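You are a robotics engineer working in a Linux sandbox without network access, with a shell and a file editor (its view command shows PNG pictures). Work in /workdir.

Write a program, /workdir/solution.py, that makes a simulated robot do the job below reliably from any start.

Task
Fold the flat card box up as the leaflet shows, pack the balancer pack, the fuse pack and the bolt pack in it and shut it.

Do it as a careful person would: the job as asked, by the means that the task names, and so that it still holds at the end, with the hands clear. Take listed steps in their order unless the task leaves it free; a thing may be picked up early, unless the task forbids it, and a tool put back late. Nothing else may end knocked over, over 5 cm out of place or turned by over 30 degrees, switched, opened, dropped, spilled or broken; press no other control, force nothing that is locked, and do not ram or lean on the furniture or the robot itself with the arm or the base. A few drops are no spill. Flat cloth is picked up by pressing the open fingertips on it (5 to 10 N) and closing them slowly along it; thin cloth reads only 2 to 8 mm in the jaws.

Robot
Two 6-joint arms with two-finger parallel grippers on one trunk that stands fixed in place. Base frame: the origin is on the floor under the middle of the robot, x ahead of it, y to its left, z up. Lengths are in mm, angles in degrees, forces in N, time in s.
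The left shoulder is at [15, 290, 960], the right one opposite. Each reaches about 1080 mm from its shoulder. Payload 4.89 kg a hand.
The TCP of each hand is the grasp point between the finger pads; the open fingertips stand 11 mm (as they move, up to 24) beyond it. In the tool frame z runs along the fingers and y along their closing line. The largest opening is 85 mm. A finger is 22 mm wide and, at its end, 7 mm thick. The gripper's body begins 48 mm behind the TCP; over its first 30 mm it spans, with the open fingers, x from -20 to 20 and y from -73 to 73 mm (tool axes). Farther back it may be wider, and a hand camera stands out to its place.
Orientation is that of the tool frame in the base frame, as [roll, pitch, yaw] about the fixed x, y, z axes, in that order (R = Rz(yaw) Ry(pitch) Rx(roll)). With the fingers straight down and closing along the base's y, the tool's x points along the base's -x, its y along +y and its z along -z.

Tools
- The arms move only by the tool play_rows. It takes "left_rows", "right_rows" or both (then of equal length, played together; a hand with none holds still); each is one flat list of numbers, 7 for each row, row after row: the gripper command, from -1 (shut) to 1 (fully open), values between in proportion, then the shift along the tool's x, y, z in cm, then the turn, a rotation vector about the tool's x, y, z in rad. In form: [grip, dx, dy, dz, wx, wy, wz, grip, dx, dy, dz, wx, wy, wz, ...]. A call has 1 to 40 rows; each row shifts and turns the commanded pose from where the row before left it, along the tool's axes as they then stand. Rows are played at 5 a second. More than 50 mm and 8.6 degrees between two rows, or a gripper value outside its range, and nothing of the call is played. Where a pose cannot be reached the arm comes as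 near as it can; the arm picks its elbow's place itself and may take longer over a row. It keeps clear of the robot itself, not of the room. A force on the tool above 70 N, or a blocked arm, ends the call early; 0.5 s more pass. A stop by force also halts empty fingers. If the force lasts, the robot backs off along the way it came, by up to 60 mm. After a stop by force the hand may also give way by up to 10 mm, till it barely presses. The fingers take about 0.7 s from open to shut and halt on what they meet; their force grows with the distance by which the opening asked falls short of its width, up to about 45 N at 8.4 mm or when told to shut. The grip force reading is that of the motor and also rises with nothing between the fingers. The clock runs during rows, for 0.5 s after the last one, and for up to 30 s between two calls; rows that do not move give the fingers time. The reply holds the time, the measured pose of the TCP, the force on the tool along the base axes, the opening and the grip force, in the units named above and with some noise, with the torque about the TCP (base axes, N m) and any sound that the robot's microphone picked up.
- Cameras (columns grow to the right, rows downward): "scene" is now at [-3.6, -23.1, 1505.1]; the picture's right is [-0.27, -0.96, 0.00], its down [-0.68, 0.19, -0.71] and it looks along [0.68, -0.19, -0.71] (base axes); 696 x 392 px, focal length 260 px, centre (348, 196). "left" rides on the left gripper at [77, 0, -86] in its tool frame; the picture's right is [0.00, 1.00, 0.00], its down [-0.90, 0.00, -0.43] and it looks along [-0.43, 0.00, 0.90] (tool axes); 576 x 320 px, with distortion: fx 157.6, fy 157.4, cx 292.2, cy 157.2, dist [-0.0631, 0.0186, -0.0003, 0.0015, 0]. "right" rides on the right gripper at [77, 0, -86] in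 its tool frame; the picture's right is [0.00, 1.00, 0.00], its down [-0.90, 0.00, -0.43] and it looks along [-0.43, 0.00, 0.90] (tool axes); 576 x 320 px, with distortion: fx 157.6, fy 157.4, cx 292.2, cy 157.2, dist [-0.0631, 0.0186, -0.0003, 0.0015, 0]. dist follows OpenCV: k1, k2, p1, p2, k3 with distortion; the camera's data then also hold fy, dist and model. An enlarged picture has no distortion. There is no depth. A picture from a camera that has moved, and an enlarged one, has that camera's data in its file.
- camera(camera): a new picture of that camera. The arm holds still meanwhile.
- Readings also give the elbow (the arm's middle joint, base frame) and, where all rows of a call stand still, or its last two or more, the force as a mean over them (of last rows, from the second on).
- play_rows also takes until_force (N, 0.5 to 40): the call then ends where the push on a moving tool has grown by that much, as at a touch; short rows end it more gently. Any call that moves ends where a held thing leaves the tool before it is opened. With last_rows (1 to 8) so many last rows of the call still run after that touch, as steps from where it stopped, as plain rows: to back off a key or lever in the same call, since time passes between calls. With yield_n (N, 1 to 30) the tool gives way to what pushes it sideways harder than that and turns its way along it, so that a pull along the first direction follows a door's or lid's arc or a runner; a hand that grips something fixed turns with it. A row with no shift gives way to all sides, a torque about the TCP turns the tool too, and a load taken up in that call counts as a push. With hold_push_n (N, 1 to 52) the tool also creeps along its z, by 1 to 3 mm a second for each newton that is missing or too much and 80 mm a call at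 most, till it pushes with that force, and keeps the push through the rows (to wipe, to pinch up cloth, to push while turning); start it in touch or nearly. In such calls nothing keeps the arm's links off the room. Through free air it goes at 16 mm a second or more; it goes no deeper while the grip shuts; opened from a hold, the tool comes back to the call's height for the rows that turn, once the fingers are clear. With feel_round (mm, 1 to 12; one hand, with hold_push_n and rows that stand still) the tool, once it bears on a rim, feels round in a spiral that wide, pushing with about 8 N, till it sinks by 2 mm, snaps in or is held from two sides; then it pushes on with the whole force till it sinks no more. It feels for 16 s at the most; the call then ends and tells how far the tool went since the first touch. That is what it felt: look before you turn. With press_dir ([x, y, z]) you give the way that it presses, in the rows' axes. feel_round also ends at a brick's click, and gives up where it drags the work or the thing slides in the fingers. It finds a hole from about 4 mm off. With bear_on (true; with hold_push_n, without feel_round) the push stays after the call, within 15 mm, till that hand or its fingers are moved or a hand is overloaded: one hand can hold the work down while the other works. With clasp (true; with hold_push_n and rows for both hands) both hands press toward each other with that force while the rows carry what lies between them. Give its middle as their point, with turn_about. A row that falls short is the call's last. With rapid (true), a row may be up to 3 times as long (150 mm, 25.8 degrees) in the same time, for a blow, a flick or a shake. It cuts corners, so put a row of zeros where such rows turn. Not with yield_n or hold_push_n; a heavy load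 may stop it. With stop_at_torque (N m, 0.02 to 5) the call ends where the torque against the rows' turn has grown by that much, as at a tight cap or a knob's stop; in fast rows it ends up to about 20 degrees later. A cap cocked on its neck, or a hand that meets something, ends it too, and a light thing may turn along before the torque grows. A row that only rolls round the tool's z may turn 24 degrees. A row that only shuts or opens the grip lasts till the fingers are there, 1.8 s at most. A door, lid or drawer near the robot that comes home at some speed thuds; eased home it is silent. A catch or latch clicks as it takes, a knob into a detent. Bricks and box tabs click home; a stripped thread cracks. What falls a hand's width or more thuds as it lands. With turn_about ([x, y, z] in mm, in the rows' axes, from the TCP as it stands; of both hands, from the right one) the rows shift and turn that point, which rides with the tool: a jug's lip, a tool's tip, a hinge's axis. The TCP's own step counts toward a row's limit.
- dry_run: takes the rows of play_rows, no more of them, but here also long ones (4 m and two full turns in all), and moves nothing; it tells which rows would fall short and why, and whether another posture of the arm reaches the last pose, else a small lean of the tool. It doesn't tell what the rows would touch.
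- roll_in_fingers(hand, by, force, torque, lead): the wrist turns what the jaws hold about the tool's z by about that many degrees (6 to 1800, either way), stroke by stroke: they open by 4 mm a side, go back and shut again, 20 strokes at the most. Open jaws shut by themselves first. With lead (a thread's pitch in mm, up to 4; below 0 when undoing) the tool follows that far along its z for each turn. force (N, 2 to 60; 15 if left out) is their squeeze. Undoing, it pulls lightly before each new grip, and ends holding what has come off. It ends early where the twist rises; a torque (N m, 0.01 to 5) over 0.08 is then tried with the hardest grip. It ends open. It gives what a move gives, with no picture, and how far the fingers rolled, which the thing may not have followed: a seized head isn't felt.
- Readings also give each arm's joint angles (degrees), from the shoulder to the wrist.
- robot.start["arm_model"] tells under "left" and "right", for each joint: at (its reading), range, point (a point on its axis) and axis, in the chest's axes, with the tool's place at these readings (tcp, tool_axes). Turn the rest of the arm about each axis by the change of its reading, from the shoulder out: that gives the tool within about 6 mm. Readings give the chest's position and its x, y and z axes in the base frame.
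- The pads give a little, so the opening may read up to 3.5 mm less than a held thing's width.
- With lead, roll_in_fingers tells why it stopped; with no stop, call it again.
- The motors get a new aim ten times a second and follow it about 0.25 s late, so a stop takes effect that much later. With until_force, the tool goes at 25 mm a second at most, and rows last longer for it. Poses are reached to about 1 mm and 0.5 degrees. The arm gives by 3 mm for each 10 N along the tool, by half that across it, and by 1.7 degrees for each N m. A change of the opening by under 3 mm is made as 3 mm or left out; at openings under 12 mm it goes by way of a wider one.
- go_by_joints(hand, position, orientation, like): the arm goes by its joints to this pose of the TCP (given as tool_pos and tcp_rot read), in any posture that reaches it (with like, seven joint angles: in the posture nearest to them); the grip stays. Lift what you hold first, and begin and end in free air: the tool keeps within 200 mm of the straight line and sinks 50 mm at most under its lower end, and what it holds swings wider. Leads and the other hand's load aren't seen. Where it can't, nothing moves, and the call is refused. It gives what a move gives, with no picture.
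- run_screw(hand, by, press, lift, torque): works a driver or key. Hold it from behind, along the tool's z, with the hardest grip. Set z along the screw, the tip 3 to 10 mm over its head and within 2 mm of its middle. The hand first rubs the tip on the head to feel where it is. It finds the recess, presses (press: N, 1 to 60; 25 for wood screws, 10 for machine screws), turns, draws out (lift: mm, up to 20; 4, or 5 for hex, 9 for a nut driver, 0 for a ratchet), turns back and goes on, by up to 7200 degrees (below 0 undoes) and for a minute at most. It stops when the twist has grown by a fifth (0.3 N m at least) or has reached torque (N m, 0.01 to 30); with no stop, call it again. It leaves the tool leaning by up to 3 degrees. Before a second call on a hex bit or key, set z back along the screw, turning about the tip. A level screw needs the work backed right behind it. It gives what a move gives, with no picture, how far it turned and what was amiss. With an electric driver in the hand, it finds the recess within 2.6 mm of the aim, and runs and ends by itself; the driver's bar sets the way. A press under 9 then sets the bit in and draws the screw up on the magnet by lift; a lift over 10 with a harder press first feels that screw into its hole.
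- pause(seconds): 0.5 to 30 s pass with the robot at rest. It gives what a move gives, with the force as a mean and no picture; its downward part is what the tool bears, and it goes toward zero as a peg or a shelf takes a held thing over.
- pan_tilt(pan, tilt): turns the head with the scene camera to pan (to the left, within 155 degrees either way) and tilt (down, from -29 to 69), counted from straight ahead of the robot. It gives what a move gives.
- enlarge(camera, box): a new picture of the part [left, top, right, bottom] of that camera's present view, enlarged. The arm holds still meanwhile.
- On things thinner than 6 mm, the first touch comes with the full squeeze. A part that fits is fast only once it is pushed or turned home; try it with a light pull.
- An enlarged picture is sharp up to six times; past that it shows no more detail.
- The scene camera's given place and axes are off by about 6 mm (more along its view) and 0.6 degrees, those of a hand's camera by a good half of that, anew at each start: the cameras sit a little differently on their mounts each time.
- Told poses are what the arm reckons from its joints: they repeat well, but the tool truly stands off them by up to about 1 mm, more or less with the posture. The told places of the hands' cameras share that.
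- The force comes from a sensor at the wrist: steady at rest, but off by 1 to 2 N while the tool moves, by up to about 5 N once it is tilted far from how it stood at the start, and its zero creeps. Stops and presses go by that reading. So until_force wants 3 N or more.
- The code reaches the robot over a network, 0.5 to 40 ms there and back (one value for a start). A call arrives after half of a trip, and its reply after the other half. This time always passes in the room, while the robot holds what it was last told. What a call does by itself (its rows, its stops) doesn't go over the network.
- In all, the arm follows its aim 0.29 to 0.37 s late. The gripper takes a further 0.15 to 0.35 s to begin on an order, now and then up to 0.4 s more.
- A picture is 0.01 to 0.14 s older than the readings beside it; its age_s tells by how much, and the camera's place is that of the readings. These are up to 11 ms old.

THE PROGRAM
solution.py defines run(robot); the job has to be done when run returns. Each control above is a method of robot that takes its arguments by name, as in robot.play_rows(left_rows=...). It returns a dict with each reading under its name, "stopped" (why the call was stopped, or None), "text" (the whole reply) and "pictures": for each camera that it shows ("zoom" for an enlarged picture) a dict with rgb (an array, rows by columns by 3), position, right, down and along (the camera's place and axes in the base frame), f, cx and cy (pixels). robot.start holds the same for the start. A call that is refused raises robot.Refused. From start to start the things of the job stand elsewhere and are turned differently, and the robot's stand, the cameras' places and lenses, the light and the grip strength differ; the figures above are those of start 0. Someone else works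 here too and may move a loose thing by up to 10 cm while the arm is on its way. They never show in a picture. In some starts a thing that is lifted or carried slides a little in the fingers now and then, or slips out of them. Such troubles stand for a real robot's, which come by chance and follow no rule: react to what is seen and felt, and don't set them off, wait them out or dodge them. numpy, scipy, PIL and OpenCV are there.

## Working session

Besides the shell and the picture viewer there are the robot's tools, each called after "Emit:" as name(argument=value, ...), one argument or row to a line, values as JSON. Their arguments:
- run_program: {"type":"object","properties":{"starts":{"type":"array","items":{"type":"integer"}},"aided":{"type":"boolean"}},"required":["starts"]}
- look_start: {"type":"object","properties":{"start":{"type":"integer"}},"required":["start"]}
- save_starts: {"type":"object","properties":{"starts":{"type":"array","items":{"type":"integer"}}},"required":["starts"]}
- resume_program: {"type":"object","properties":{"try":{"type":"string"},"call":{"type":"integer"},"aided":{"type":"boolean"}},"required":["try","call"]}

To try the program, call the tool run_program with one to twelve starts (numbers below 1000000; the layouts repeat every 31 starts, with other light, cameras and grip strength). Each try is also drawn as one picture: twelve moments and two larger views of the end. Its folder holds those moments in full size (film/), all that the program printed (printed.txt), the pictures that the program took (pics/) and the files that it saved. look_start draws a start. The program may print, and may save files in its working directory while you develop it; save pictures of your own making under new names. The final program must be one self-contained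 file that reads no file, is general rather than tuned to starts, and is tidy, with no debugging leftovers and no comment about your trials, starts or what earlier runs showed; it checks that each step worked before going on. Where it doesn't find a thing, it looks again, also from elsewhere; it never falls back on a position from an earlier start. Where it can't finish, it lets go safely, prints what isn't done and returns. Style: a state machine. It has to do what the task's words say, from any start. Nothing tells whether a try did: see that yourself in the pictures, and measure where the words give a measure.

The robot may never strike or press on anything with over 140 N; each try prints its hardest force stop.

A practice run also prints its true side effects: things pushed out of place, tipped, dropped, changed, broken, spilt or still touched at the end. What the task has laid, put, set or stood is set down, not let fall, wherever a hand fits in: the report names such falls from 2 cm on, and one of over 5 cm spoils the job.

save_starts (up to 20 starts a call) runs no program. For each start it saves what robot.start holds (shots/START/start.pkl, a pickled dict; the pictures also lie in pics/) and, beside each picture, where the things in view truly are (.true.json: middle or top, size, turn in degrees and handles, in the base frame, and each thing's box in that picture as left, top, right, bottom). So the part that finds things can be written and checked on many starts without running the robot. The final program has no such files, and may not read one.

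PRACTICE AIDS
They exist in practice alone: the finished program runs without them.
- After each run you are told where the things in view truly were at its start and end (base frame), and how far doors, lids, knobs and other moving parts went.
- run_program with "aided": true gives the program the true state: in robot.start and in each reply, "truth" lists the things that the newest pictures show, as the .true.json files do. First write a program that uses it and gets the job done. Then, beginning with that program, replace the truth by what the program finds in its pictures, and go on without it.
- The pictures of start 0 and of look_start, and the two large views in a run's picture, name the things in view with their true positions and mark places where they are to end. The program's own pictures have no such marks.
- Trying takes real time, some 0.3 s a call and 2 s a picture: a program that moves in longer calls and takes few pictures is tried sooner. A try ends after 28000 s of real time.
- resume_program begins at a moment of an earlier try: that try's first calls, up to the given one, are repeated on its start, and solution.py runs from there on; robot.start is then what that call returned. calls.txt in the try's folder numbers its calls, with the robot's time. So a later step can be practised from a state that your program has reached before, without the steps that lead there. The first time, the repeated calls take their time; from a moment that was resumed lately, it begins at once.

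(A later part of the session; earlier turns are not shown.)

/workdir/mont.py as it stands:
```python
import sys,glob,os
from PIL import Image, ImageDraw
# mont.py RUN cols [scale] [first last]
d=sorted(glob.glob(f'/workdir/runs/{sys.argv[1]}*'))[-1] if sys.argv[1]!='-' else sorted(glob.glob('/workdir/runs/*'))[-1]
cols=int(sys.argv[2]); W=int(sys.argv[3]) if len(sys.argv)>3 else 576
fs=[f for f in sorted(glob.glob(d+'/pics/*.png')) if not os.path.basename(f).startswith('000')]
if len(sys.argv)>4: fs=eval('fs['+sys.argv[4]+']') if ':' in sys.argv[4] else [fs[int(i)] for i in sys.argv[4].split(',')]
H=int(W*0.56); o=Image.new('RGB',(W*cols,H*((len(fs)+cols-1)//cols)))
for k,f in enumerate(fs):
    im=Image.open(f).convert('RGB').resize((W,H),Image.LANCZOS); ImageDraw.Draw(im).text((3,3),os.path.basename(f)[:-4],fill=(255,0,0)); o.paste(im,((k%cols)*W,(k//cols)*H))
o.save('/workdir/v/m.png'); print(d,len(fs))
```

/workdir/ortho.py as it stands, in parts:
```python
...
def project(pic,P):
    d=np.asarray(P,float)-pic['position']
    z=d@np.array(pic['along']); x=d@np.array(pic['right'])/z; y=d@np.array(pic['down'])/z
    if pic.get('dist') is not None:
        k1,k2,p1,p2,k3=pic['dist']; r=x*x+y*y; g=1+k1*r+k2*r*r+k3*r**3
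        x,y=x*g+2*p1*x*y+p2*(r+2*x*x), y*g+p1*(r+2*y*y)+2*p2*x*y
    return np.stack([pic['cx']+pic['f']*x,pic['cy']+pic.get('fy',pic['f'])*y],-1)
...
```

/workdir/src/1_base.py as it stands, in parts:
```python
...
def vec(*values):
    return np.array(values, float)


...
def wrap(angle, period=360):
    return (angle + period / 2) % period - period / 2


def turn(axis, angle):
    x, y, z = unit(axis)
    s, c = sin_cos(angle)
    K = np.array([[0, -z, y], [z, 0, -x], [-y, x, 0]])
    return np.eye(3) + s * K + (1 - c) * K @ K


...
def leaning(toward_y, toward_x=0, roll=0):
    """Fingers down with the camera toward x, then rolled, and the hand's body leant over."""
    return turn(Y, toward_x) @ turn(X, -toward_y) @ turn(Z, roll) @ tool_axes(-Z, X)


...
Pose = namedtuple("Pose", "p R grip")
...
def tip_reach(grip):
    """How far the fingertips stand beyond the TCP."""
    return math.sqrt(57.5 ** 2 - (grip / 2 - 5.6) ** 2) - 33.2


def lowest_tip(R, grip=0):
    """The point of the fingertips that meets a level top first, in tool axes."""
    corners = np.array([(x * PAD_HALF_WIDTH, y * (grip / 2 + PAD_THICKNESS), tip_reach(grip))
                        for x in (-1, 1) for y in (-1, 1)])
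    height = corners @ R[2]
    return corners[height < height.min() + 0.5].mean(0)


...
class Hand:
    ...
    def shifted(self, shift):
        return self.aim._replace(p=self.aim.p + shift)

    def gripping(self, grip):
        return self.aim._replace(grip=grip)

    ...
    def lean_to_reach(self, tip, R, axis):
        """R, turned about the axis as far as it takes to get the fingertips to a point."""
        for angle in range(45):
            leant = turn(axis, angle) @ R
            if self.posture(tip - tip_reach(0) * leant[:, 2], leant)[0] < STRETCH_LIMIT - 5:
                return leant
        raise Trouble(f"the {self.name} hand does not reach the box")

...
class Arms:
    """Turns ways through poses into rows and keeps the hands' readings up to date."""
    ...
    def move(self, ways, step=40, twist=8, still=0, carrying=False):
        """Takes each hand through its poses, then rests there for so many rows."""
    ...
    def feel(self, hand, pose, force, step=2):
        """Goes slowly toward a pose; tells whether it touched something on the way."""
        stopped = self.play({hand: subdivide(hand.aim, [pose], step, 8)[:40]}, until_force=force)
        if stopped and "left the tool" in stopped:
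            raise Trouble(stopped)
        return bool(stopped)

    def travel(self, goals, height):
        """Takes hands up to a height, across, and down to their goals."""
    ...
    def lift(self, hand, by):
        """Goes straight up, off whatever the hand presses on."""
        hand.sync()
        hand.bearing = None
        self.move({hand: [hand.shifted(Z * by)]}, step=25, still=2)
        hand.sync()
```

Emit:
run_program(
  starts=[2,6,8,10,19],
  aided=true,
)

```text
start 2: the program ran to its end; ended at 50 s after 25 calls; force stops 0; side effects: none; picture: runs/036_start2/film.png
truly, at the start (base frame, mm): flat card box middle [715.0, -257.0, 741.0], turned -159.0 degrees; balancer pack middle [639.0, 29.0, 749.0], turned -158.0 degrees; flat card box inside top [716.0, -259.0, 743.0], turned -159.0 degrees; fuse pack middle [761.0, 38.0, 748.0], turned 116.0 degrees; bolt pack middle [914.0, -130.0, 748.0], turned -67.0 degrees; flat card box right side middle [604.0, -299.0, 741.0], turned to -0.0 degrees (shut 90.0, open 0.0); flat card box right back ear middle [639.0, -393.0, 741.0], turned to 0.0 degrees (shut 90.0, open 0.0); flat card box right front ear middle [569.0, -206.0, 741.0], turned to -0.0 degrees (shut 90.0, open 0.0); flat card box right lid wing middle [686.0, -484.0, 741.0], turned to 0.0 degrees (shut 90.0, open 0.0); flat card box back wall middle [751.0, -353.0, 741.0], turned to -0.0 degrees (shut 90.0, open 0.0); flat card box lid middle [785.0, -443.0, 741.0], turned to -0.0 degrees (shut 90.0, open 0.0); flat card box front wall middle [679.0, -162.0, 741.0], turned to -0.0 degrees (shut 90.0, open 0.0); flat card box wall top middle [668.0, -133.0, 741.0], turned to -0.0 degrees (shut 90.0, open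 0.0); flat card box inner wall middle [658.0, -105.0, 741.0], turned to -0.0 degrees (shut 90.0, open 0.0); flat card box left back ear middle [862.0, -309.0, 741.0], turned to 0.0 degrees (shut 90.0, open 0.0); flat card box left side middle [827.0, -215.0, 741.0], turned to -0.0 degrees (shut 90.0, open 0.0)
truly, at the end (base frame, mm): flat card box middle [668.0, -282.0, 742.0], turned -168.0 degrees; balancer pack middle [639.0, 29.0, 749.0], turned -158.0 degrees; flat card box inside top [669.0, -284.0, 743.0], turned -168.0 degrees; fuse pack middle [761.0, 38.0, 748.0], turned 116.0 degrees; bolt pack middle [914.0, -130.0, 748.0], turned -67.0 degrees; flat card box right lid wing middle [604.0, -502.0, 742.0], turned to 0.0 degrees (shut 90.0, open 0.0); flat card box right back ear middle [572.0, -405.0, 742.0], turned to 0.0 degrees (shut 90.0, open 0.0); flat card box right side middle [551.0, -307.0, 742.0], turned to 0.0 degrees (shut 90.0, open 0.0); folded red t-shirt middle [790.0, 253.0, 771.0], turned -89.0 degrees; folded red t-shirt middle [794.0, 246.0, 750.0], turned -91.0 degrees; flat card box lid middle [708.0, -477.0, 741.0], turned to 0.0 degrees (shut 90.0, open 0.0); flat card box lid flap middle [727.0, -567.0, 741.0], turned to 0.0 degrees (shut 90.0, open 0.0); flat card box back wall middle [689.0, -382.0, 742.0], turned to -0.0 degrees (shut 90.0, open 0.0); flat card box right front ear middle [531.0, -209.0, 742.0], turned to 0.0 degrees (shut 90.0, open 0.0)
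truly, parts that move: flat card box right side turns from 90 (shut) to 0 (open) degrees: -0 at the start, -0 to -0 on the way, 0 at the end; flat card box right back ear turns from 90 (shut) to 0 (open) degrees: 0 at the start, 0 to 0 on the way, 0 at the end; flat card box right front ear turns from 90 (shut) to 0 (open) degrees: -0 at the start, -0 to -0 on the way, 0 at the end; flat card box right lid wing turns from 90 (shut) to 0 (open) degrees: 0 at the start, 0 to 0 on the way, 0 at the end; flat card box back wall turns from 90 (shut) to 0 (open) degrees: -0 at the start, -0 to -0 on the way, -0 at the end; flat card box lid turns from 90 (shut) to 0 (open) degrees: -0 at the start, -0 to -0 on the way, 0 at the end; flat card box front wall turns from 90 (shut) to 0 (open) degrees: -0 at the start, -0 to -0 on the way, 0 at the end; flat card box wall top turns from 90 (shut) to 0 (open) degrees: -0 at the start, -0 to -0 on the way, -0 at the end
F [-8.1 -4.5 24.6]
F [ 5.1  2.2 15.6]
DRAG [ 715. -257.  740.] 201.0 -> [-47. -25.   1.] 192.0

start 6: the program crashed; ended at 22 s after 12 calls; force stops 0; side effects: none; picture: runs/036_start6/film.png
truly, at the start (base frame, mm): flat card box middle [867.0, -354.0, 741.0], turned -175.0 degrees; balancer pack middle [724.0, -151.0, 749.0], turned 58.0 degrees; flat card box inside top [867.0, -355.0, 743.0], turned -175.0 degrees; fuse pack middle [964.0, -93.0, 748.0], turned 147.0 degrees; bolt pack middle [779.0, -11.0, 748.0], turned -172.0 degrees; flat card box right side middle [748.0, -365.0, 741.0], turned to -0.0 degrees (shut 90.0, open 0.0); flat card box right back ear middle [757.0, -464.0, 741.0], turned to 0.0 degrees (shut 90.0, open 0.0); flat card box right front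 ear middle [739.0, -265.0, 741.0], turned to -0.0 degrees (shut 90.0, open 0.0); flat card box right lid wing middle [778.0, -564.0, 741.0], turned to 0.0 degrees (shut 90.0, open 0.0); folded red t-shirt middle [890.0, 203.0, 771.0], turned -89.0 degrees; folded red t-shirt middle [894.0, 196.0, 750.0], turned -91.0 degrees
truly, at the end (base frame, mm): flat card box middle [867.0, -354.0, 741.0], turned -175.0 degrees; balancer pack middle [724.0, -151.0, 749.0], turned 58.0 degrees; flat card box inside top [867.0, -355.0, 743.0], turned -175.0 degrees; fuse pack middle [964.0, -93.0, 748.0], turned 147.0 degrees; bolt pack middle [779.0, -11.0, 748.0], turned -172.0 degrees; flat card box right front ear middle [739.0, -265.0, 741.0], turned to -0.0 degrees (shut 90.0, open 0.0); flat card box wall top middle [854.0, -221.0, 741.0], turned to -0.0 degrees (shut 90.0, open 0.0); flat card box front wall middle [857.0, -252.0, 741.0], turned to -0.0 degrees (shut 90.0, open 0.0); flat card box inner wall middle [852.0, -191.0, 741.0], turned to -0.0 degrees (shut 90.0, open 0.0); flat card box right side middle [748.0, -365.0, 741.0], turned to -0.0 degrees (shut 90.0, open 0.0); flat card box right back ear middle [757.0, -464.0, 741.0], turned to 0.0 degrees (shut 90.0, open 0.0); flat card box left front ear middle [976.0, -243.0, 741.0], turned to -0.0 degrees (shut 90.0, open 0.0); flat card box back wall middle [876.0, -455.0, 741.0], turned to -0.0 degrees (shut 90.0, open 0.0); flat card box left side middle [985.0, -343.0, 741.0], turned to -0.0 degrees (shut 90.0, open 0.0); flat card box left back ear middle [994.0, -442.0, 741.0], turned to 0.0 degrees (shut 90.0, open 0.0); flat card box right lid wing middle [778.0, -564.0, 741.0], turned to 0.0 degrees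 (shut 90.0, open 0.0)
truly, parts that move: flat card box right side turns from 90 (shut) to 0 (open) degrees: -0 at the start, -0 to -0 on the way, -0 at the end; flat card box right back ear turns from 90 (shut) to 0 (open) degrees: 0 at the start, 0 to 0 on the way, 0 at the end; flat card box right front ear turns from 90 (shut) to 0 (open) degrees: -0 at the start, -0 to -0 on the way, -0 at the end; flat card box right lid wing turns from 90 (shut) to 0 (open) degrees: 0 at the start, 0 to 0 on the way, 0 at the end; flat card box back wall turns from 90 (shut) to 0 (open) degrees: -0 at the start, -0 to -0 on the way, -0 at the end; flat card box front wall turns from 90 (shut) to 0 (open) degrees: -0 at the start, -0 to -0 on the way, -0 at the end; flat card box wall top turns from 90 (shut) to 0 (open) degrees: -0 at the start, -0 to -0 on the way, -0 at the end; flat card box inner wall turns from 90 (shut) to 0 (open) degrees: -0 at the start, -0 to -0 on the way, -0 at the end
Traceback (most recent call last):
  File "solution.py", line 292, in run
    A.travel({h:Pose(p,R,85)},900)
    ~~~~~~~~^^^^^^^^^^^^^^^^^^^^^^
  File "solution.py", line 245, in travel
    raise Trouble(f"the {hand.name} hand fell short of its goal")
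<run_path>.Trouble: the left hand fell short of its goal

start 8: the program crashed; ended at 22 s after 12 calls; force stops 0; side effects: none; picture: runs/036_start8/film.png
truly, at the start (base frame, mm): flat card box middle [874.0, -387.0, 741.0], turned 156.0 degrees; balancer pack middle [903.0, -93.0, 749.0], turned 82.0 degrees; flat card box inside top [873.0, -388.0, 743.0], turned 156.0 degrees; fuse pack middle [802.0, -168.0, 748.0], turned -167.0 degrees; bolt pack middle [797.0, -70.0, 748.0], turned 141.0 degrees; flat card box right back ear middle [724.0, -429.0, 741.0], turned to 0.0 degrees (shut 90.0, open 0.0); flat card box right lid wing middle [693.0, -526.0, 741.0], turned to 0.0 degrees (shut 90.0, open 0.0); flat card box right side middle [765.0, -338.0, 741.0], turned to -0.0 degrees (shut 90.0, open 0.0); flat card box back wall middle [832.0, -480.0, 741.0], turned to -0.0 degrees (shut 90.0, open 0.0); flat card box right front ear middle [806.0, -247.0, 741.0], turned to -0.0 degrees (shut 90.0, open 0.0); flat card box lid middle [792.0, -568.0, 741.0], turned to -0.0 degrees (shut 90.0, open 0.0); flat card box lid flap middle [755.0, -651.0, 741.0], turned to 0.0 degrees (shut 90.0, open 0.0); flat card box front wall middle [915.0, -294.0, 741.0], turned to -0.0 degrees (shut 90.0, open 0.0); folded red t-shirt middle [940.0, 153.0, 771.0], turned -89.0 degrees
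truly, at the end (base frame, mm): flat card box middle [874.0, -387.0, 741.0], turned 156.0 degrees; balancer pack middle [903.0, -93.0, 749.0], turned 82.0 degrees; flat card box inside top [873.0, -388.0, 743.0], turned 156.0 degrees; fuse pack middle [802.0, -168.0, 748.0], turned -167.0 degrees; bolt pack middle [797.0, -70.0, 748.0], turned 141.0 degrees; flat card box right front ear middle [806.0, -247.0, 741.0], turned to -0.0 degrees (shut 90.0, open 0.0); flat card box wall top middle [928.0, -266.0, 741.0], turned to -0.0 degrees (shut 90.0, open 0.0); flat card box front wall middle [915.0, -294.0, 741.0], turned to -0.0 degrees (shut 90.0, open 0.0); flat card box inner wall middle [941.0, -238.0, 741.0], turned to -0.0 degrees (shut 90.0, open 0.0); flat card box right side middle [765.0, -338.0, 741.0], turned to -0.0 degrees (shut 90.0, open 0.0); flat card box right back ear middle [724.0, -429.0, 741.0], turned to 0.0 degrees (shut 90.0, open 0.0); flat card box left front ear middle [1023.0, -344.0, 741.0], turned to -0.0 degrees (shut 90.0, open 0.0); flat card box back wall middle [832.0, -480.0, 741.0], turned to -0.0 degrees (shut 90.0, open 0.0); flat card box left side middle [982.0, -436.0, 741.0], turned to -0.0 degrees (shut 90.0, open 0.0); box leaflet middle [1165.0, -335.0, 880.0], turned -92.0 degrees; flat card box left back ear middle [941.0, -527.0, 741.0], turned to 0.0 degrees (shut 90.0, open 0.0)
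truly, parts that move: flat card box right back ear turns from 90 (shut) to 0 (open) degrees: 0 at the start, 0 to 0 on the way, 0 at the end; flat card box right lid wing turns from 90 (shut) to 0 (open) degrees: 0 at the start, 0 to 0 on the way, 0 at the end; flat card box right side turns from 90 (shut) to 0 (open) degrees: -0 at the start, -0 to -0 on the way, -0 at the end; flat card box back wall turns from 90 (shut) to 0 (open) degrees: -0 at the start, -0 to -0 on the way, -0 at the end; flat card box right front ear turns from 90 (shut) to 0 (open) degrees: -0 at the start, -0 to -0 on the way, -0 at the end; flat card box lid turns from 90 (shut) to 0 (open) degrees: -0 at the start, -0 to -0 on the way, -0 at the end; flat card box lid flap turns from 90 (shut) to 0 (open) degrees: 0 at the start, 0 to 0 on the way, 0 at the end; flat card box front wall turns from 90 (shut) to 0 (open) degrees: -0 at the start, -0 to -0 on the way, -0 at the end
Traceback (most recent call last):
  File "solution.py", line 292, in run
    A.travel({h:Pose(p,R,85)},900)
    ~~~~~~~~^^^^^^^^^^^^^^^^^^^^^^
  File "solution.py", line 245, in travel
    raise Trouble(f"the {hand.name} hand fell short of its goal")
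<run_path>.Trouble: the left hand fell short of its goal

start 10: the program ran to its end; ended at 50 s after 25 calls; force stops 0; side effects: none; picture: runs/036_start10/film.png
truly, at the start (base frame, mm): flat card box middle [820.0, -282.0, 741.0], turned -171.0 degrees; balancer pack middle [944.0, 20.0, 749.0], turned 87.0 degrees; flat card box inside top [821.0, -284.0, 743.0], turned -171.0 degrees; fuse pack middle [838.0, 4.0, 748.0], turned 135.0 degrees; bolt pack middle [962.0, -80.0, 748.0], turned 29.0 degrees; flat card box right side middle [703.0, -302.0, 741.0], turned to 0.0 degrees (shut 90.0, open 0.0); flat card box right back ear middle [719.0, -400.0, 741.0], turned to 0.0 degrees (shut 90.0, open 0.0); flat card box right front ear middle [687.0, -203.0, 741.0], turned to -0.0 degrees (shut 90.0, open 0.0); flat card box right lid wing middle [746.0, -499.0, 741.0], turned to 0.0 degrees (shut 90.0, open 0.0); flat card box back wall middle [837.0, -383.0, 741.0], turned to -0.0 degrees (shut 90.0, open 0.0); flat card box front wall middle [804.0, -182.0, 741.0], turned to -0.0 degrees (shut 90.0, open 0.0); flat card box lid middle [852.0, -478.0, 741.0], turned to -0.0 degrees (shut 90.0, open 0.0); folded red t-shirt middle [890.0, 253.0, 771.0], turned -89.0 degrees; flat card box wall top middle [799.0, -151.0, 741.0], turned to -0.0 degrees (shut 90.0, open 0.0); flat card box inner wall middle [794.0, -121.0, 741.0], turned to -0.0 degrees (shut 90.0, open 0.0); folded red t-shirt middle [894.0, 246.0, 750.0], turned -91.0 degrees
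truly, at the end (base frame, mm): flat card box middle [774.0, -308.0, 742.0], turned -176.0 degrees; balancer pack middle [944.0, 20.0, 749.0], turned 87.0 degrees; flat card box inside top [774.0, -310.0, 743.0], turned -176.0 degrees; fuse pack middle [838.0, 4.0, 748.0], turned 135.0 degrees; bolt pack middle [962.0, -80.0, 748.0], turned 29.0 degrees; flat card box right lid wing middle [681.0, -518.0, 742.0], turned to 0.0 degrees (shut 90.0, open 0.0); flat card box right back ear middle [663.0, -417.0, 742.0], turned to 0.0 degrees (shut 90.0, open 0.0); flat card box right side middle [655.0, -318.0, 742.0], turned to 0.0 degrees (shut 90.0, open 0.0)
truly, parts that move: flat card box right side turns from 90 (shut) to 0 (open) degrees: 0 at the start, 0 to 0 on the way, 0 at the end; flat card box right back ear turns from 90 (shut) to 0 (open) degrees: 0 at the start, 0 to 0 on the way, 0 at the end; flat card box right front ear turns from 90 (shut) to 0 (open) degrees: -0 at the start, -0 to -0 on the way, 0 at the end; flat card box right lid wing turns from 90 (shut) to 0 (open) degrees: 0 at the start, 0 to 0 on the way, 0 at the end; flat card box back wall turns from 90 (shut) to 0 (open) degrees: -0 at the start, -0 to -0 on the way, -0 at the end; flat card box front wall turns from 90 (shut) to 0 (open) degrees: -0 at the start, -0 to -0 on the way, 0 at the end; flat card box lid turns from 90 (shut) to 0 (open) degrees: -0 at the start, -0 to -0 on the way, 0 at the end; flat card box wall top turns from 90 (shut) to 0 (open) degrees: -0 at the start, -0 to -0 on the way, 0 at the end
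F [-7.5 -0.5 20.1]
F [ 5.1  3.2 15. ]
DRAG [ 820. -282.  740.] 189.0 -> [-46. -26.   1.] 184.0

start 19: the program ran to its end; ended at 54 s after 25 calls; force stops 0; side effects: none; picture: runs/036_start19/film.png
truly, at the start (base frame, mm): flat card box middle [827.0, -224.0, 741.0], turned 145.0 degrees; balancer pack middle [830.0, 72.0, 749.0], turned -86.0 degrees; flat card box inside top [826.0, -226.0, 743.0], turned 145.0 degrees; fuse pack middle [730.0, -1.0, 748.0], turned -105.0 degrees; bolt pack middle [970.0, -20.0, 748.0], turned -82.0 degrees; folded red t-shirt middle [890.0, 253.0, 771.0], turned -89.0 degrees; folded red t-shirt middle [894.0, 246.0, 750.0], turned -91.0 degrees; flat card box lid flap middle [661.0, -462.0, 741.0], turned to 0.0 degrees (shut 90.0, open 0.0); flat card box lid middle [713.0, -387.0, 741.0], turned to -0.0 degrees (shut 90.0, open 0.0); flat card box right lid wing middle [623.0, -327.0, 741.0], turned to 0.0 degrees (shut 90.0, open 0.0); flat card box left lid wing middle [800.0, -451.0, 741.0], turned to 0.0 degrees (shut 90.0, open 0.0); flat card box back wall middle [769.0, -308.0, 741.0], turned to -0.0 degrees (shut 90.0, open 0.0); flat card box right back ear middle [672.0, -238.0, 741.0], turned to 0.0 degrees (shut 90.0, open 0.0); flat card box left back ear middle [867.0, -374.0, 741.0], turned to 0.0 degrees (shut 90.0, open 0.0); flat card box right side middle [730.0, -156.0, 741.0], turned to -0.0 degrees (shut 90.0, open 0.0); flat card box right front ear middle [787.0, -74.0, 741.0], turned to -0.0 degrees (shut 90.0, open 0.0)
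truly, at the end (base frame, mm): flat card box middle [790.0, -248.0, 742.0], turned 157.0 degrees; balancer pack middle [830.0, 72.0, 749.0], turned -86.0 degrees; flat card box inside top [789.0, -249.0, 743.0], turned 157.0 degrees; fuse pack middle [730.0, -1.0, 748.0], turned -105.0 degrees; bolt pack middle [970.0, -20.0, 748.0], turned -82.0 degrees; flat card box right lid wing middle [611.0, -390.0, 741.0], turned to 0.0 degrees (shut 90.0, open 0.0); flat card box lid flap middle [675.0, -514.0, 741.0], turned to -0.0 degrees (shut 90.0, open 0.0); flat card box lid middle [711.0, -430.0, 741.0], turned to 0.0 degrees (shut 90.0, open 0.0); flat card box right back ear middle [641.0, -293.0, 742.0], turned to 0.0 degrees (shut 90.0, open 0.0)
truly, parts that move: flat card box lid flap turns from 90 (shut) to 0 (open) degrees: 0 at the start, 0 to 0 on the way, -0 at the end; flat card box lid turns from 90 (shut) to 0 (open) degrees: -0 at the start, -0 to -0 on the way, 0 at the end; flat card box right lid wing turns from 90 (shut) to 0 (open) degrees: 0 at the start, 0 to 0 on the way, 0 at the end; flat card box left lid wing turns from 90 (shut) to 0 (open) degrees: 0 at the start, 0 to 0 on the way, 0 at the end; flat card box back wall turns from 90 (shut) to 0 (open) degrees: -0 at the start, -0 to -0 on the way, -0 at the end; flat card box right back ear turns from 90 (shut) to 0 (open) degrees: 0 at the start, 0 to 0 on the way, 0 at the end; flat card box left back ear turns from 90 (shut) to 0 (open) degrees: 0 at the start, 0 to 0 on the way, 0 at the end; flat card box right side turns from 90 (shut) to 0 (open) degrees: -0 at the start, -0 to 0.1 on the way, 0.1 at the end
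F [-3.5  1.4 17.9]
F [ 3.5  3.6 16.6]
DRAG [ 827. -224.  740.] 145.0 -> [-37. -24.   1.] 157.0
```

```bash
cd /workdir && cat > dev/d2.py <<'E'

def run(robot):
    A=Arms(robot); L,Rr=A.hands
    def truth():
        return {t['name']:t for t in robot.camera(camera='right')['truth']}
    def boxpose():
        T=truth(); c=vec(*T['flat card box']['centre']); return c-Z,T['flat card box']['yaw']%360
    def drag(dyaw,shift,wig,push,step,at=40):
        c,yaw=boxpose(); B=turn(Z,yaw)
        p=c+B@vec(0,at,0); R=Rr.lean_to_reach(p,B@leaning(0),B@Y); o=R@lowest_tip(R,85)
        A.travel({Rr:Pose(p+Z*8-o,R,85)},800)
        A.move({Rr:[Pose(p-Z*push-o,R,85)]},step=4,still=2); f0=Rr.force
        a=Rr.aim
        way=[Pose(a.p+vec(*shift,0)*t+vec(0,-wig,0)*(1-abs(2*t-1)),turn(Z,dyaw*t)@R,85) for t in (.5,1)]
        A.move({Rr:way},step=step,twist=8,still=2); f1=Rr.force
        A.lift(Rr,60)
        c3,y3=boxpose(); print('DRAG',dyaw,shift,wig,push,step,'->',np.round(c3+turn(Z,y3)@vec(0,at,0)-p),y3-yaw,f0,f1)
    drag(20,(0,0),0,6,15)
    drag(20,(0,0),60,6,15)
    drag(-20,(0,0),60,6,35)
    drag(20,(0,0),60,0,15)
    drag(-20,(0,0),30,6,15)
    drag(0,(0,-80),0,6,15)
    drag(0,(-40,0),0,6,15)
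    drag(4,(0,0),15,6,10)
    D=turn(Z,180)@leaning(0)
    A.travel({Rr:Pose(vec(600,-400,950),D,85),L:Pose(vec(740,20,900),D,85)},900)
    T={t['name']:t for t in robot.camera(camera='left')['truth']}
    for n,w,sq in (('fuse pack',56,3),('balancer pack',46,2)):
        t=T[n]; yaw=180+wrap(t['yaw']+(90 if w==56 else 0),180); R=leaning(0,0,yaw); p=vec(*t['centre'][:2],745+tip_reach(w))
        A.travel({L:Pose(p,R,w+24)},840)
        A.move({L:[Pose(p,R,w-sq)]},still=4); print(L.width,robot.pause(seconds=.5)['left_gripper_force'],L.force)
        A.move({L:[L.shifted(Z*40)]},still=3,carrying=True); r=robot.pause(seconds=1); print(L.width,r['left_gripper_force'],r['left_ft_force']); robot.camera(camera='left')
        A.move({L:[L.shifted(-Z*32)]},still=1,carrying=True); print(A.feel(L,L.shifted(-Z*14),3),L.p-p,L.force)
        A.move({L:[L.gripping(w+8)]},still=3); A.lift(L,60)
    print([k for k in r if 'left' not in k and 'right' not in k])
E
cat src/1_base.py dev/d2.py > solution.py
```

```text
(no output)
```

Emit:
resume_program(
  try="036_start19",
  call=25,
  aided=true,
)

```text
start 19: the program ran to its end; ended at 154 s after 74 calls; force stops 0; side effects: none; picture: runs/037_start19/film.png
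truly, at the start (base frame, mm): flat card box middle [827.0, -224.0, 741.0], turned 145.0 degrees; balancer pack middle [830.0, 72.0, 749.0], turned -86.0 degrees; flat card box inside top [826.0, -226.0, 743.0], turned 145.0 degrees; fuse pack middle [730.0, -1.0, 748.0], turned -105.0 degrees; bolt pack middle [970.0, -20.0, 748.0], turned -82.0 degrees; folded red t-shirt middle [890.0, 253.0, 771.0], turned -89.0 degrees; folded red t-shirt middle [894.0, 246.0, 750.0], turned -91.0 degrees; flat card box lid flap middle [661.0, -462.0, 741.0], turned to 0.0 degrees (shut 90.0, open 0.0); flat card box lid middle [713.0, -387.0, 741.0], turned to -0.0 degrees (shut 90.0, open 0.0); flat card box right lid wing middle [623.0, -327.0, 741.0], turned to 0.0 degrees (shut 90.0, open 0.0); flat card box left lid wing middle [800.0, -451.0, 741.0], turned to 0.0 degrees (shut 90.0, open 0.0); flat card box back wall middle [769.0, -308.0, 741.0], turned to -0.0 degrees (shut 90.0, open 0.0); flat card box right back ear middle [672.0, -238.0, 741.0], turned to 0.0 degrees (shut 90.0, open 0.0); flat card box left back ear middle [867.0, -374.0, 741.0], turned to 0.0 degrees (shut 90.0, open 0.0); flat card box right side middle [730.0, -156.0, 741.0], turned to -0.0 degrees (shut 90.0, open 0.0); flat card box right front ear middle [787.0, -74.0, 741.0], turned to -0.0 degrees (shut 90.0, open 0.0)
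truly, at the end (base frame, mm): flat card box middle [762.0, -329.0, 742.0], turned 153.0 degrees; balancer pack middle [830.0, 72.0, 749.0], turned -86.0 degrees; flat card box inside top [762.0, -330.0, 743.0], turned 153.0 degrees; fuse pack middle [740.0, -13.0, 748.0], turned -104.0 degrees; bolt pack middle [970.0, -20.0, 748.0], turned -82.0 degrees; folded red t-shirt middle [890.0, 253.0, 771.0], turned -89.0 degrees; folded red t-shirt middle [894.0, 246.0, 750.0], turned -91.0 degrees; flat card box right back ear middle [611.0, -365.0, 742.0], turned to 0.1 degrees (shut 90.0, open 0.0); flat card box right lid wing middle [576.0, -461.0, 742.0], turned to 0.0 degrees (shut 90.0, open 0.0); flat card box back wall middle [717.0, -420.0, 742.0], turned to -0.0 degrees (shut 90.0, open 0.0); flat card box lid middle [673.0, -506.0, 742.0], turned to -0.0 degrees (shut 90.0, open 0.0); flat card box right side middle [656.0, -275.0, 742.0], turned to 0.1 degrees (shut 90.0, open 0.0); flat card box inner wall middle [835.0, -183.0, 742.0], turned to 0.0 degrees (shut 90.0, open 0.0); flat card box lid flap middle [632.0, -588.0, 742.0], turned to 0.0 degrees (shut 90.0, open 0.0); flat card box wall top middle [822.0, -210.0, 742.0], turned to -0.0 degrees (shut 90.0, open 0.0); flat card box right front ear middle [701.0, -186.0, 742.0], turned to 0.0 degrees (shut 90.0, open 0.0)
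truly, parts that move: flat card box lid flap turns from 90 (shut) to 0 (open) degrees: 0 at the start, 0 to 0 on the way, 0 at the end; flat card box lid turns from 90 (shut) to 0 (open) degrees: -0 at the start, -0 to -0 on the way, -0 at the end; flat card box right lid wing turns from 90 (shut) to 0 (open) degrees: 0 at the start, 0 to 0 on the way, 0 at the end; flat card box left lid wing turns from 90 (shut) to 0 (open) degrees: 0 at the start, 0 to 0 on the way, 0 at the end; flat card box back wall turns from 90 (shut) to 0 (open) degrees: -0 at the start, -0 to -0 on the way, -0 at the end; flat card box right back ear turns from 90 (shut) to 0 (open) degrees: 0 at the start, 0 to 0.1 on the way, 0.1 at the end; flat card box left back ear turns from 90 (shut) to 0 (open) degrees: 0 at the start, 0 to 0.1 on the way, 0.1 at the end; flat card box right side turns from 90 (shut) to 0 (open) degrees: -0 at the start, -0 to 0.1 on the way, 0.1 at the end
DRAG 20 (0, 0) 0 6 15 -> [-3.  0.  0.] 0.0 [-4.6  0.2 11.9] [ 2.   1.8 10.3]
DRAG 20 (0, 0) 60 6 15 -> [-1. -6.  0.] 12.0 [-1.5 -0.5 11.4] [-2.  -4.2 11.3]
DRAG -20 (0, 0) 60 6 35 -> [ 2. -4.  0.] -11.0 [-1.2 -0.6 11.3] [ 0.5 -5.  10.5]
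DRAG 20 (0, 0) 60 0 15 -> [ 1. -2.  0.] 1.0 [ 0.1 -0.2  0.6] [ 0.4 -1.4  1.6]
DRAG -20 (0, 0) 30 6 15 -> [3. 0. 0.] -8.0 [-2.  -0.6 13.6] [ 1.7 -2.4  8.8]
DRAG 0 (0, -80) 0 6 15 -> [  3. -68.   0.] 0.0 [-2.9  1.9 11.3] [0.4 3.5 9. ]
DRAG 0 (-40, 0) 0 6 15 -> [-35.   3.   0.] 0.0 [-4.5 -0.6 13. ] [ 3.8  0.1 10.4]
DRAG 4 (0, 0) 15 6 10 -> [ 0. -3.  0.] 2.0 [-4.3  0.3 14.9] [ 0.5 -5.2 11.9]
55.6 1.8 [-0.8 -2.9  5.5]
52.7 0.1 [0.2, -0.7, 0.5]
True [ 0.4        -0.1        11.44256426] [-0.7 -0.4  4.2]
45.6 4.1 [ 0.  -0.6  1. ]
45.6 4.6 [0.4, -0.8, 0.1]
True [ 0.4         0.3        -0.00410569] [ 0.1 -0.7  1.7]
['stopped', 'text', 'time_s', 'chest position', 'chest axes', 'head pan, tilt', 'truth', 'pictures']
```

```bash
cd /workdir && python3 mont.py - 3 576 -3: ; tail -22 runs/037_start19/calls.txt | cut -c1-150
```

```text
/workdir/runs/037_start19 3
78 124.0 s play_rows
79 124.1 s camera
80 126.4 s play_rows
81 128.1 s play_rows
82 129.1 s pause
83 130.6 s play_rows
84 132.1 s pause
85 132.1 s camera
86 133.2 s play_rows
87 134.4 s play_rows
88 136.3 s play_rows
89 138.0 s play_rows
90 141.7 s play_rows
91 143.4 s play_rows
92 144.4 s pause
93 145.9 s play_rows
94 147.4 s pause
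95 147.5 s camera
96 148.6 s play_rows
97 150.3 s play_rows
98 152.2 s play_rows
99 153.9 s play_rows
```

View /workdir/v/m.png

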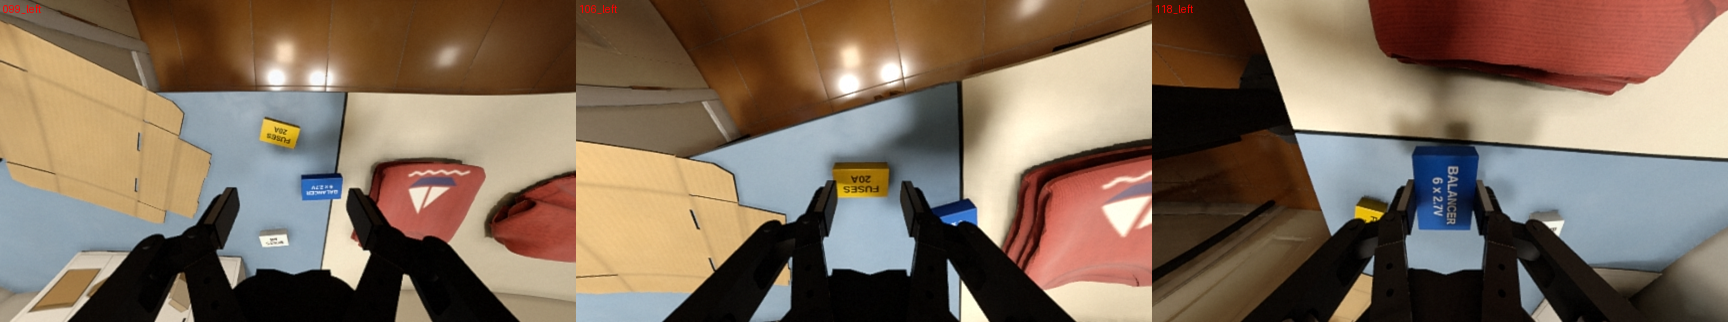

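```bash
cd /workdir && cat > dev/d3.py <<'E'

def run(robot):
    A=Arms(robot); L,Rr=A.hands
    pr=robot.play_rows
    class W:
        def play_rows(s,**k):
            r=pr(**k); print('   ',r['time_s'],r['left_tool_pos'],r['left_gripper_width'],r['left_gripper_force'],r['left_ft_force'],r['stopped'],r.get('heard')); return r
    A.robot=W()
    def where():
        t={t['name']:t for t in robot.camera(camera='left')['truth']}['fuse pack']; print(t['centre'],t['yaw'],t['tilt']); return t
    w=56
    for sq in (3,3,5):
        t=where(); yaw=180+wrap(t['yaw']+90,180); R=leaning(0,0,yaw); p=vec(*t['centre'][:2],745+tip_reach(w))
        if L.p[2]>790: A.travel({L:Pose(p,R,w+24)},800)
        A.move({L:[Pose(p,R,w-sq)]},still=4); robot.pause(seconds=.5); where()
        A.move({L:[L.shifted(Z*40)]},still=3); where(); robot.pause(seconds=1); where()
        A.move({L:[L.shifted(-Z*22)]},still=1); A.feel(L,L.shifted(-Z*24),3)
        A.move({L:[L.gripping(w+8)]},still=3); A.lift(L,60)
E
cat src/1_base.py dev/d3.py > solution.py
```

```text
(no output)
```

Emit:
resume_program(
  try="037_start19",
  call=80,
  aided=true,
)

```text
start 19: the program ran to its end; ended at 169 s after 38 calls; force stops 0; side effects: none; picture: runs/038_start19/film.png
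truly, at the start (base frame, mm): flat card box middle [827.0, -224.0, 741.0], turned 145.0 degrees; balancer pack middle [830.0, 72.0, 749.0], turned -86.0 degrees; flat card box inside top [826.0, -226.0, 743.0], turned 145.0 degrees; fuse pack middle [730.0, -1.0, 748.0], turned -105.0 degrees; bolt pack middle [970.0, -20.0, 748.0], turned -82.0 degrees; folded red t-shirt middle [890.0, 253.0, 771.0], turned -89.0 degrees; folded red t-shirt middle [894.0, 246.0, 750.0], turned -91.0 degrees; flat card box lid flap middle [661.0, -462.0, 741.0], turned to 0.0 degrees (shut 90.0, open 0.0); flat card box lid middle [713.0, -387.0, 741.0], turned to -0.0 degrees (shut 90.0, open 0.0); flat card box right lid wing middle [623.0, -327.0, 741.0], turned to 0.0 degrees (shut 90.0, open 0.0); flat card box left lid wing middle [800.0, -451.0, 741.0], turned to 0.0 degrees (shut 90.0, open 0.0); flat card box back wall middle [769.0, -308.0, 741.0], turned to -0.0 degrees (shut 90.0, open 0.0); flat card box right back ear middle [672.0, -238.0, 741.0], turned to 0.0 degrees (shut 90.0, open 0.0); flat card box left back ear middle [867.0, -374.0, 741.0], turned to 0.0 degrees (shut 90.0, open 0.0); flat card box right side middle [730.0, -156.0, 741.0], turned to -0.0 degrees (shut 90.0, open 0.0); flat card box right front ear middle [787.0, -74.0, 741.0], turned to -0.0 degrees (shut 90.0, open 0.0)
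truly, at the end (base frame, mm): flat card box middle [762.0, -329.0, 742.0], turned 153.0 degrees; balancer pack middle [830.0, 72.0, 749.0], turned -86.0 degrees; flat card box inside top [762.0, -330.0, 743.0], turned 153.0 degrees; fuse pack middle [743.0, -52.0, 748.0], turned -104.0 degrees; flat card box right front ear middle [701.0, -186.0, 742.0], turned to 0.0 degrees (shut 90.0, open 0.0); flat card box inner wall middle [835.0, -183.0, 742.0], turned to 0.0 degrees (shut 90.0, open 0.0); flat card box wall top middle [822.0, -210.0, 742.0], turned to -0.0 degrees (shut 90.0, open 0.0); flat card box right back ear middle [611.0, -365.0, 742.0], turned to 0.1 degrees (shut 90.0, open 0.0); flat card box front wall middle [808.0, -238.0, 742.0], turned to 0.0 degrees (shut 90.0, open 0.0); flat card box right lid wing middle [576.0, -461.0, 742.0], turned to 0.0 degrees (shut 90.0, open 0.0); flat card box back wall middle [717.0, -420.0, 742.0], turned to -0.0 degrees (shut 90.0, open 0.0); flat card box lid middle [673.0, -506.0, 742.0], turned to -0.0 degrees (shut 90.0, open 0.0); flat card box right side middle [656.0, -275.0, 742.0], turned to 0.1 degrees (shut 90.0, open 0.0); flat card box lid flap middle [632.0, -588.0, 742.0], turned to 0.0 degrees (shut 90.0, open 0.0); flat card box left front ear middle [914.0, -293.0, 742.0], turned to -0.0 degrees (shut 90.0, open 0.0); flat card box left lid wing middle [768.0, -557.0, 742.0], turned to 0.0 degrees (shut 90.0, open 0.0)
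truly, parts that move: flat card box lid flap turns from 90 (shut) to 0 (open) degrees: 0 at the start, 0 to 0 on the way, 0 at the end; flat card box lid turns from 90 (shut) to 0 (open) degrees: -0 at the start, -0 to -0 on the way, -0 at the end; flat card box right lid wing turns from 90 (shut) to 0 (open) degrees: 0 at the start, 0 to 0 on the way, 0 at the end; flat card box left lid wing turns from 90 (shut) to 0 (open) degrees: 0 at the start, 0 to 0 on the way, 0 at the end; flat card box back wall turns from 90 (shut) to 0 (open) degrees: -0 at the start, -0 to -0 on the way, -0 at the end; flat card box right back ear turns from 90 (shut) to 0 (open) degrees: 0 at the start, 0 to 0.1 on the way, 0.1 at the end; flat card box left back ear turns from 90 (shut) to 0 (open) degrees: 0 at the start, 0 to 0.1 on the way, 0.1 at the end; flat card box right side turns from 90 (shut) to 0 (open) degrees: -0 at the start, -0 to 0.1 on the way, 0.1 at the end
[733.0, -44.0, 748.0] -104.0 0
    128.3 [732.6, -42.8, 762.6] 55.6 0.8 [0.7, 0.7, 3.4] None None
[744.0, -52.0, 748.0] -104.0 0
    130.9 [732.5, -43.9, 801.6] 52.7 0.0 [0.3, -0.5, 0.5] None None
[743.0, -52.0, 748.0] -104.0 0
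[743.0, -52.0, 748.0] -104.0 0
    133.5 [732.3, -43.1, 780.1] 52.7 0.1 [0.0, -0.6, 1.0] None None
    134.8 [732.4, -43.2, 776.6] 52.7 0.1 [0.5, -1.0, 1.5] stopped in row 4 (left hand): the force on the tool changed by as much as was asked; the commanded pose now lies on the row's line, as far along as the tool got None
    136.8 [732.4, -43.2, 776.6] 64.0 0.0 [0.3, -1.0, 1.1] None None
    138.4 [732.3, -43.1, 836.8] 64.0 0.0 [0.5, -0.7, 0.5] None None
[743.0, -52.0, 748.0] -104.0 0
    140.2 [742.7, -52.2, 765.0] 80.0 0.1 [0.7, -0.3, 1.1] None None
    141.9 [743.6, -52.5, 764.9] 55.6 8.5 [0.4, -0.7, 1.5] None None
[743.0, -52.0, 749.0] -104.0 0
    144.4 [743.1, -52.1, 804.6] 55.6 8.3 [0.3, -1.2, 0.0] None None
[743.0, -52.0, 788.0] -104.0 0
[743.0, -52.0, 788.0] -104.0 0
    147.1 [742.8, -52.2, 782.8] 55.6 8.6 [0.4, -1.1, 0.7] None None
    149.8 [743.0, -52.5, 764.8] 55.6 8.5 [0.3, -0.5, 1.5] stopped in row 11 (left hand): the force on the tool changed by as much as was asked; the commanded pose now lies on the row's line, as far along as the tool got None
    151.8 [743.0, -52.5, 764.8] 64.0 0.1 [0.3, -0.7, 0.9] None None
    153.5 [743.2, -51.9, 825.2] 64.0 0.0 [0.2, -0.6, 0.3] None None
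[743.0, -52.0, 748.0] -104.0 0
    155.2 [743.2, -52.1, 764.3] 80.0 0.1 [0.3, -1.1, 0.9] None None
    157.6 [743.1, -52.1, 765.4] 55.2 14.7 [0.0, -1.0, 0.9] None None
[743.0, -52.0, 749.0] -104.0 0
    160.1 [742.8, -52.8, 805.0] 55.2 14.8 [0.1, -1.0, 0.1] None None
[743.0, -53.0, 788.0] -104.0 0
[743.0, -53.0, 788.0] -104.0 0
    162.8 [742.7, -52.6, 783.0] 55.2 15.1 [0.6, -1.1, 0.3] None None
    165.7 [742.8, -52.1, 765.5] 55.2 15.3 [-0.1, -0.5, 2.1] stopped in row 12 (left hand): the force on the tool changed by as much as was asked; the commanded pose now lies on the row's line, as far along as the tool got None
    167.6 [742.8, -52.1, 765.5] 64.5 0.0 [0.2, -0.5, 1.2] None None
    169.2 [742.5, -52.3, 825.5] 64.5 0.2 [0.2, -0.9, 0.0] None None
```

```bash
cd /workdir
python3 - <<'E'
import pickle,json,numpy as np,cv2
from ortho import project
np.set_printoptions(precision=2,suppress=True,linewidth=200)
def col(p,c,yaw,ext,z):
    a=np.radians(yaw); g=np.array([(x,y) for x in np.linspace(-1,1,7)*ext[0] for y in np.linspace(-1,1,7)*ext[1]])@np.array([[np.cos(a),np.sin(a)],[-np.sin(a),np.cos(a)]])
    uv=project(p,np.c_[g+c[:2],np.full(len(g),z)]).astype(int); H,W=p['rgb'].shape[:2]
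    if (uv<0).any() or (uv>=(W,H)).any(): return None
    return np.median(p['rgb'][uv[:,1],uv[:,0]],0)
def f(c):
    if c is None: return '      -         '
    l=np.log(c+4.); return '%3d %5.2f %5.2f |'%(c.max(),l[0]-l[2],l[1]-(l[0]+l[2])/2)
print('table card blue yellow white floor')
def row(tag,p,T):
    b=T['flat card box']; c=np.array(b['centre']); a=np.radians(b['yaw']); t=c+np.array([-np.sin(a),np.cos(a),0])*-208
    print(tag,f(col(p,t,b['yaw'],(50,4),740)),f(col(p,c,b['yaw'],(60,50),743)),*[f(col(p,np.array(T[n]['centre']),T[n]['yaw'],(22,10),757)) if n in T else f(None) for n in('balancer pack','fuse pack','bolt pack')],f(col(p,np.array([500,-100,0]),0,(20,50),740)))
for s in (2,10,19):
    log=pickle.load(open(f'runs/036_start{s}/log.pkl','rb')); T={t['name']:t for t in log[1][2]}
    for tag,p,t,h in log[1:2]+log[3:-1:2]: row('%2d %5s'%(s,tag),p,T)
for s in range(20):
    T={t['name']:t for t in json.load(open(f'shots/{s}/pics/000_scene.true.json'))['things']}
    st=pickle.load(open(f'shots/{s}/start.pkl','rb')); row('%2d scene'%s,st['pictures']['scene'],T)
E
```

```text
table card blue yellow white floor
 2 table 196 -0.24 -0.00 | 207  0.53  0.06 | 212 -0.65 -0.04 | 253  1.62  0.66 | 252  0.07 -0.01 |       -         
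 2   cal 221 -0.29 -0.01 | 155  0.60  0.06 |       -                -          255  0.02  0.01 |       -         
 2   cal 110 -0.28 -0.00 |       -                -                -          216  0.07  0.01 |       -         
 2  pack 165 -0.25  0.00 |       -          123 -1.06  0.13 |       -                -                -         
10 table 157 -0.22  0.03 | 164  0.59  0.11 | 165 -0.84  0.01 | 148  0.15  0.09 | 151 -0.07 -0.02 |       -         
10   cal 179 -0.26  0.04 | 123  0.75  0.17 |       -                -                -                -         
10   cal 128 -0.21  0.02 |       -                -                -          228  0.16  0.04 |       -         
10  pack       -                -          128 -0.58 -0.03 |       -          218  0.17  0.03 |       -         
19 table 165 -0.15  0.03 | 190  0.59  0.09 | 190 -0.57 -0.09 | 214  1.19  0.52 | 201  0.08  0.01 |       -         
19   cal 166 -0.18  0.03 | 159  0.64  0.09 |       -          238  1.88  0.75 |       -                -         
19   cal 170 -0.23  0.03 |       -                -                -                -                -         
19  pack       -                -          171 -1.19  0.11 | 254  0.49  0.10 |       -                -         
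 0 scene 173 -0.13  0.02 | 205  0.54  0.07 | 181 -0.79 -0.02 | 193  0.46  0.14 | 225  0.03  0.00 |  47  1.73  0.19 |
 1 scene 164 -0.15  0.01 | 191  0.58  0.11 | 156 -1.03  0.02 | 230  1.43  0.59 | 245  0.05  0.03 |  40  1.70  0.16 |
 2 scene 212 -0.22 -0.01 | 223  0.50  0.06 | 230 -0.52 -0.05 | 246  0.96  0.43 | 243  0.02 -0.01 |  50  1.50  0.10 |
 3 scene 154 -0.20  0.02 | 166  0.60  0.09 | 162 -0.78 -0.00 | 183  1.40  0.49 | 227  0.09  0.02 |  35  1.58  0.07 |
 4 scene 191 -0.22  0.03 | 191  0.53  0.10 | 207 -0.73  0.02 | 249  1.39  0.58 | 255  0.04  0.02 |  40  1.59  0.10 |
 5 scene 196 -0.11  0.02 | 230  0.60  0.08 | 211 -0.87 -0.00 | 244  1.29  0.49 | 255  0.08  0.02 |  49  1.89  0.19 |
 6 scene 216 -0.14  0.04 | 231  0.53  0.10 | 197 -0.83  0.01 | 252  0.59  0.29 | 255  0.00  0.01 |  57  1.81  0.26 |
 7 scene 211 -0.14  0.00 | 243  0.53  0.07 | 219 -0.73 -0.01 | 209  0.06  0.05 | 219 -0.12  0.00 |  49  1.67  0.12 |
 8 scene 152 -0.19  0.01 | 159  0.66  0.07 | 165 -0.63 -0.04 | 197  1.28  0.45 | 249  0.11  0.00 |  41  1.73  0.10 |
 9 scene 165 -0.18  0.04 | 169  0.58  0.11 | 193 -0.89  0.05 | 219  1.12  0.41 | 251  0.02  0.01 |  35  1.58  0.07 |
10 scene 156 -0.22  0.03 | 164  0.59  0.11 | 162 -0.85  0.03 | 164  0.26  0.05 | 158  0.07  0.02 |  34  1.56  0.09 |
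11 scene 186 -0.30  0.02 | 175  0.43  0.09 | 199 -0.92 -0.02 | 218  1.06  0.42 | 232  0.02  0.01 |  40  1.59  0.19 |
12 scene 211 -0.24  0.03 | 200  0.51  0.11 | 203 -0.70 -0.01 | 253  1.07  0.45 | 245  0.05  0.03 |  45  1.59  0.16 |
13 scene 188 -0.12  0.02 | 213  0.60  0.10 | 210 -0.45 -0.01 | 234  1.01  0.40 | 243  0.06  0.02 |  49  1.77  0.17 |
14 scene 217 -0.19  0.01 | 211  0.55  0.09 | 205 -0.64 -0.09 | 238  1.30  0.53 | 255  0.01  0.00 |  51  1.61  0.13 |
15 scene 164 -0.20  0.01 | 182  0.54  0.09 | 159 -0.48  0.01 | 207  1.18  0.44 | 220  0.05  0.02 |  37  1.63  0.10 |
16 scene 155 -0.09  0.02 | 180  0.65  0.09 | 145 -0.98  0.03 | 191  1.87  0.72 | 232  0.19  0.02 |  38  1.66  0.04 |
17 scene 193 -0.14 -0.00 | 210  0.60  0.08 | 175 -0.83 -0.00 | 236  0.71  0.22 | 255  0.04  0.01 |  46  1.71  0.12 |
18 scene 188 -0.13  0.01 | 212  0.59  0.08 | 197 -0.75 -0.02 | 243  1.06  0.38 | 255  0.04  0.02 |  51  1.70  0.14 |
19 scene 158 -0.03  0.03 | 189  0.58  0.10 | 195 -0.45 -0.03 | 195  1.04  0.38 | 204 -0.02  0.02 |  40  1.70  0.11 |
```

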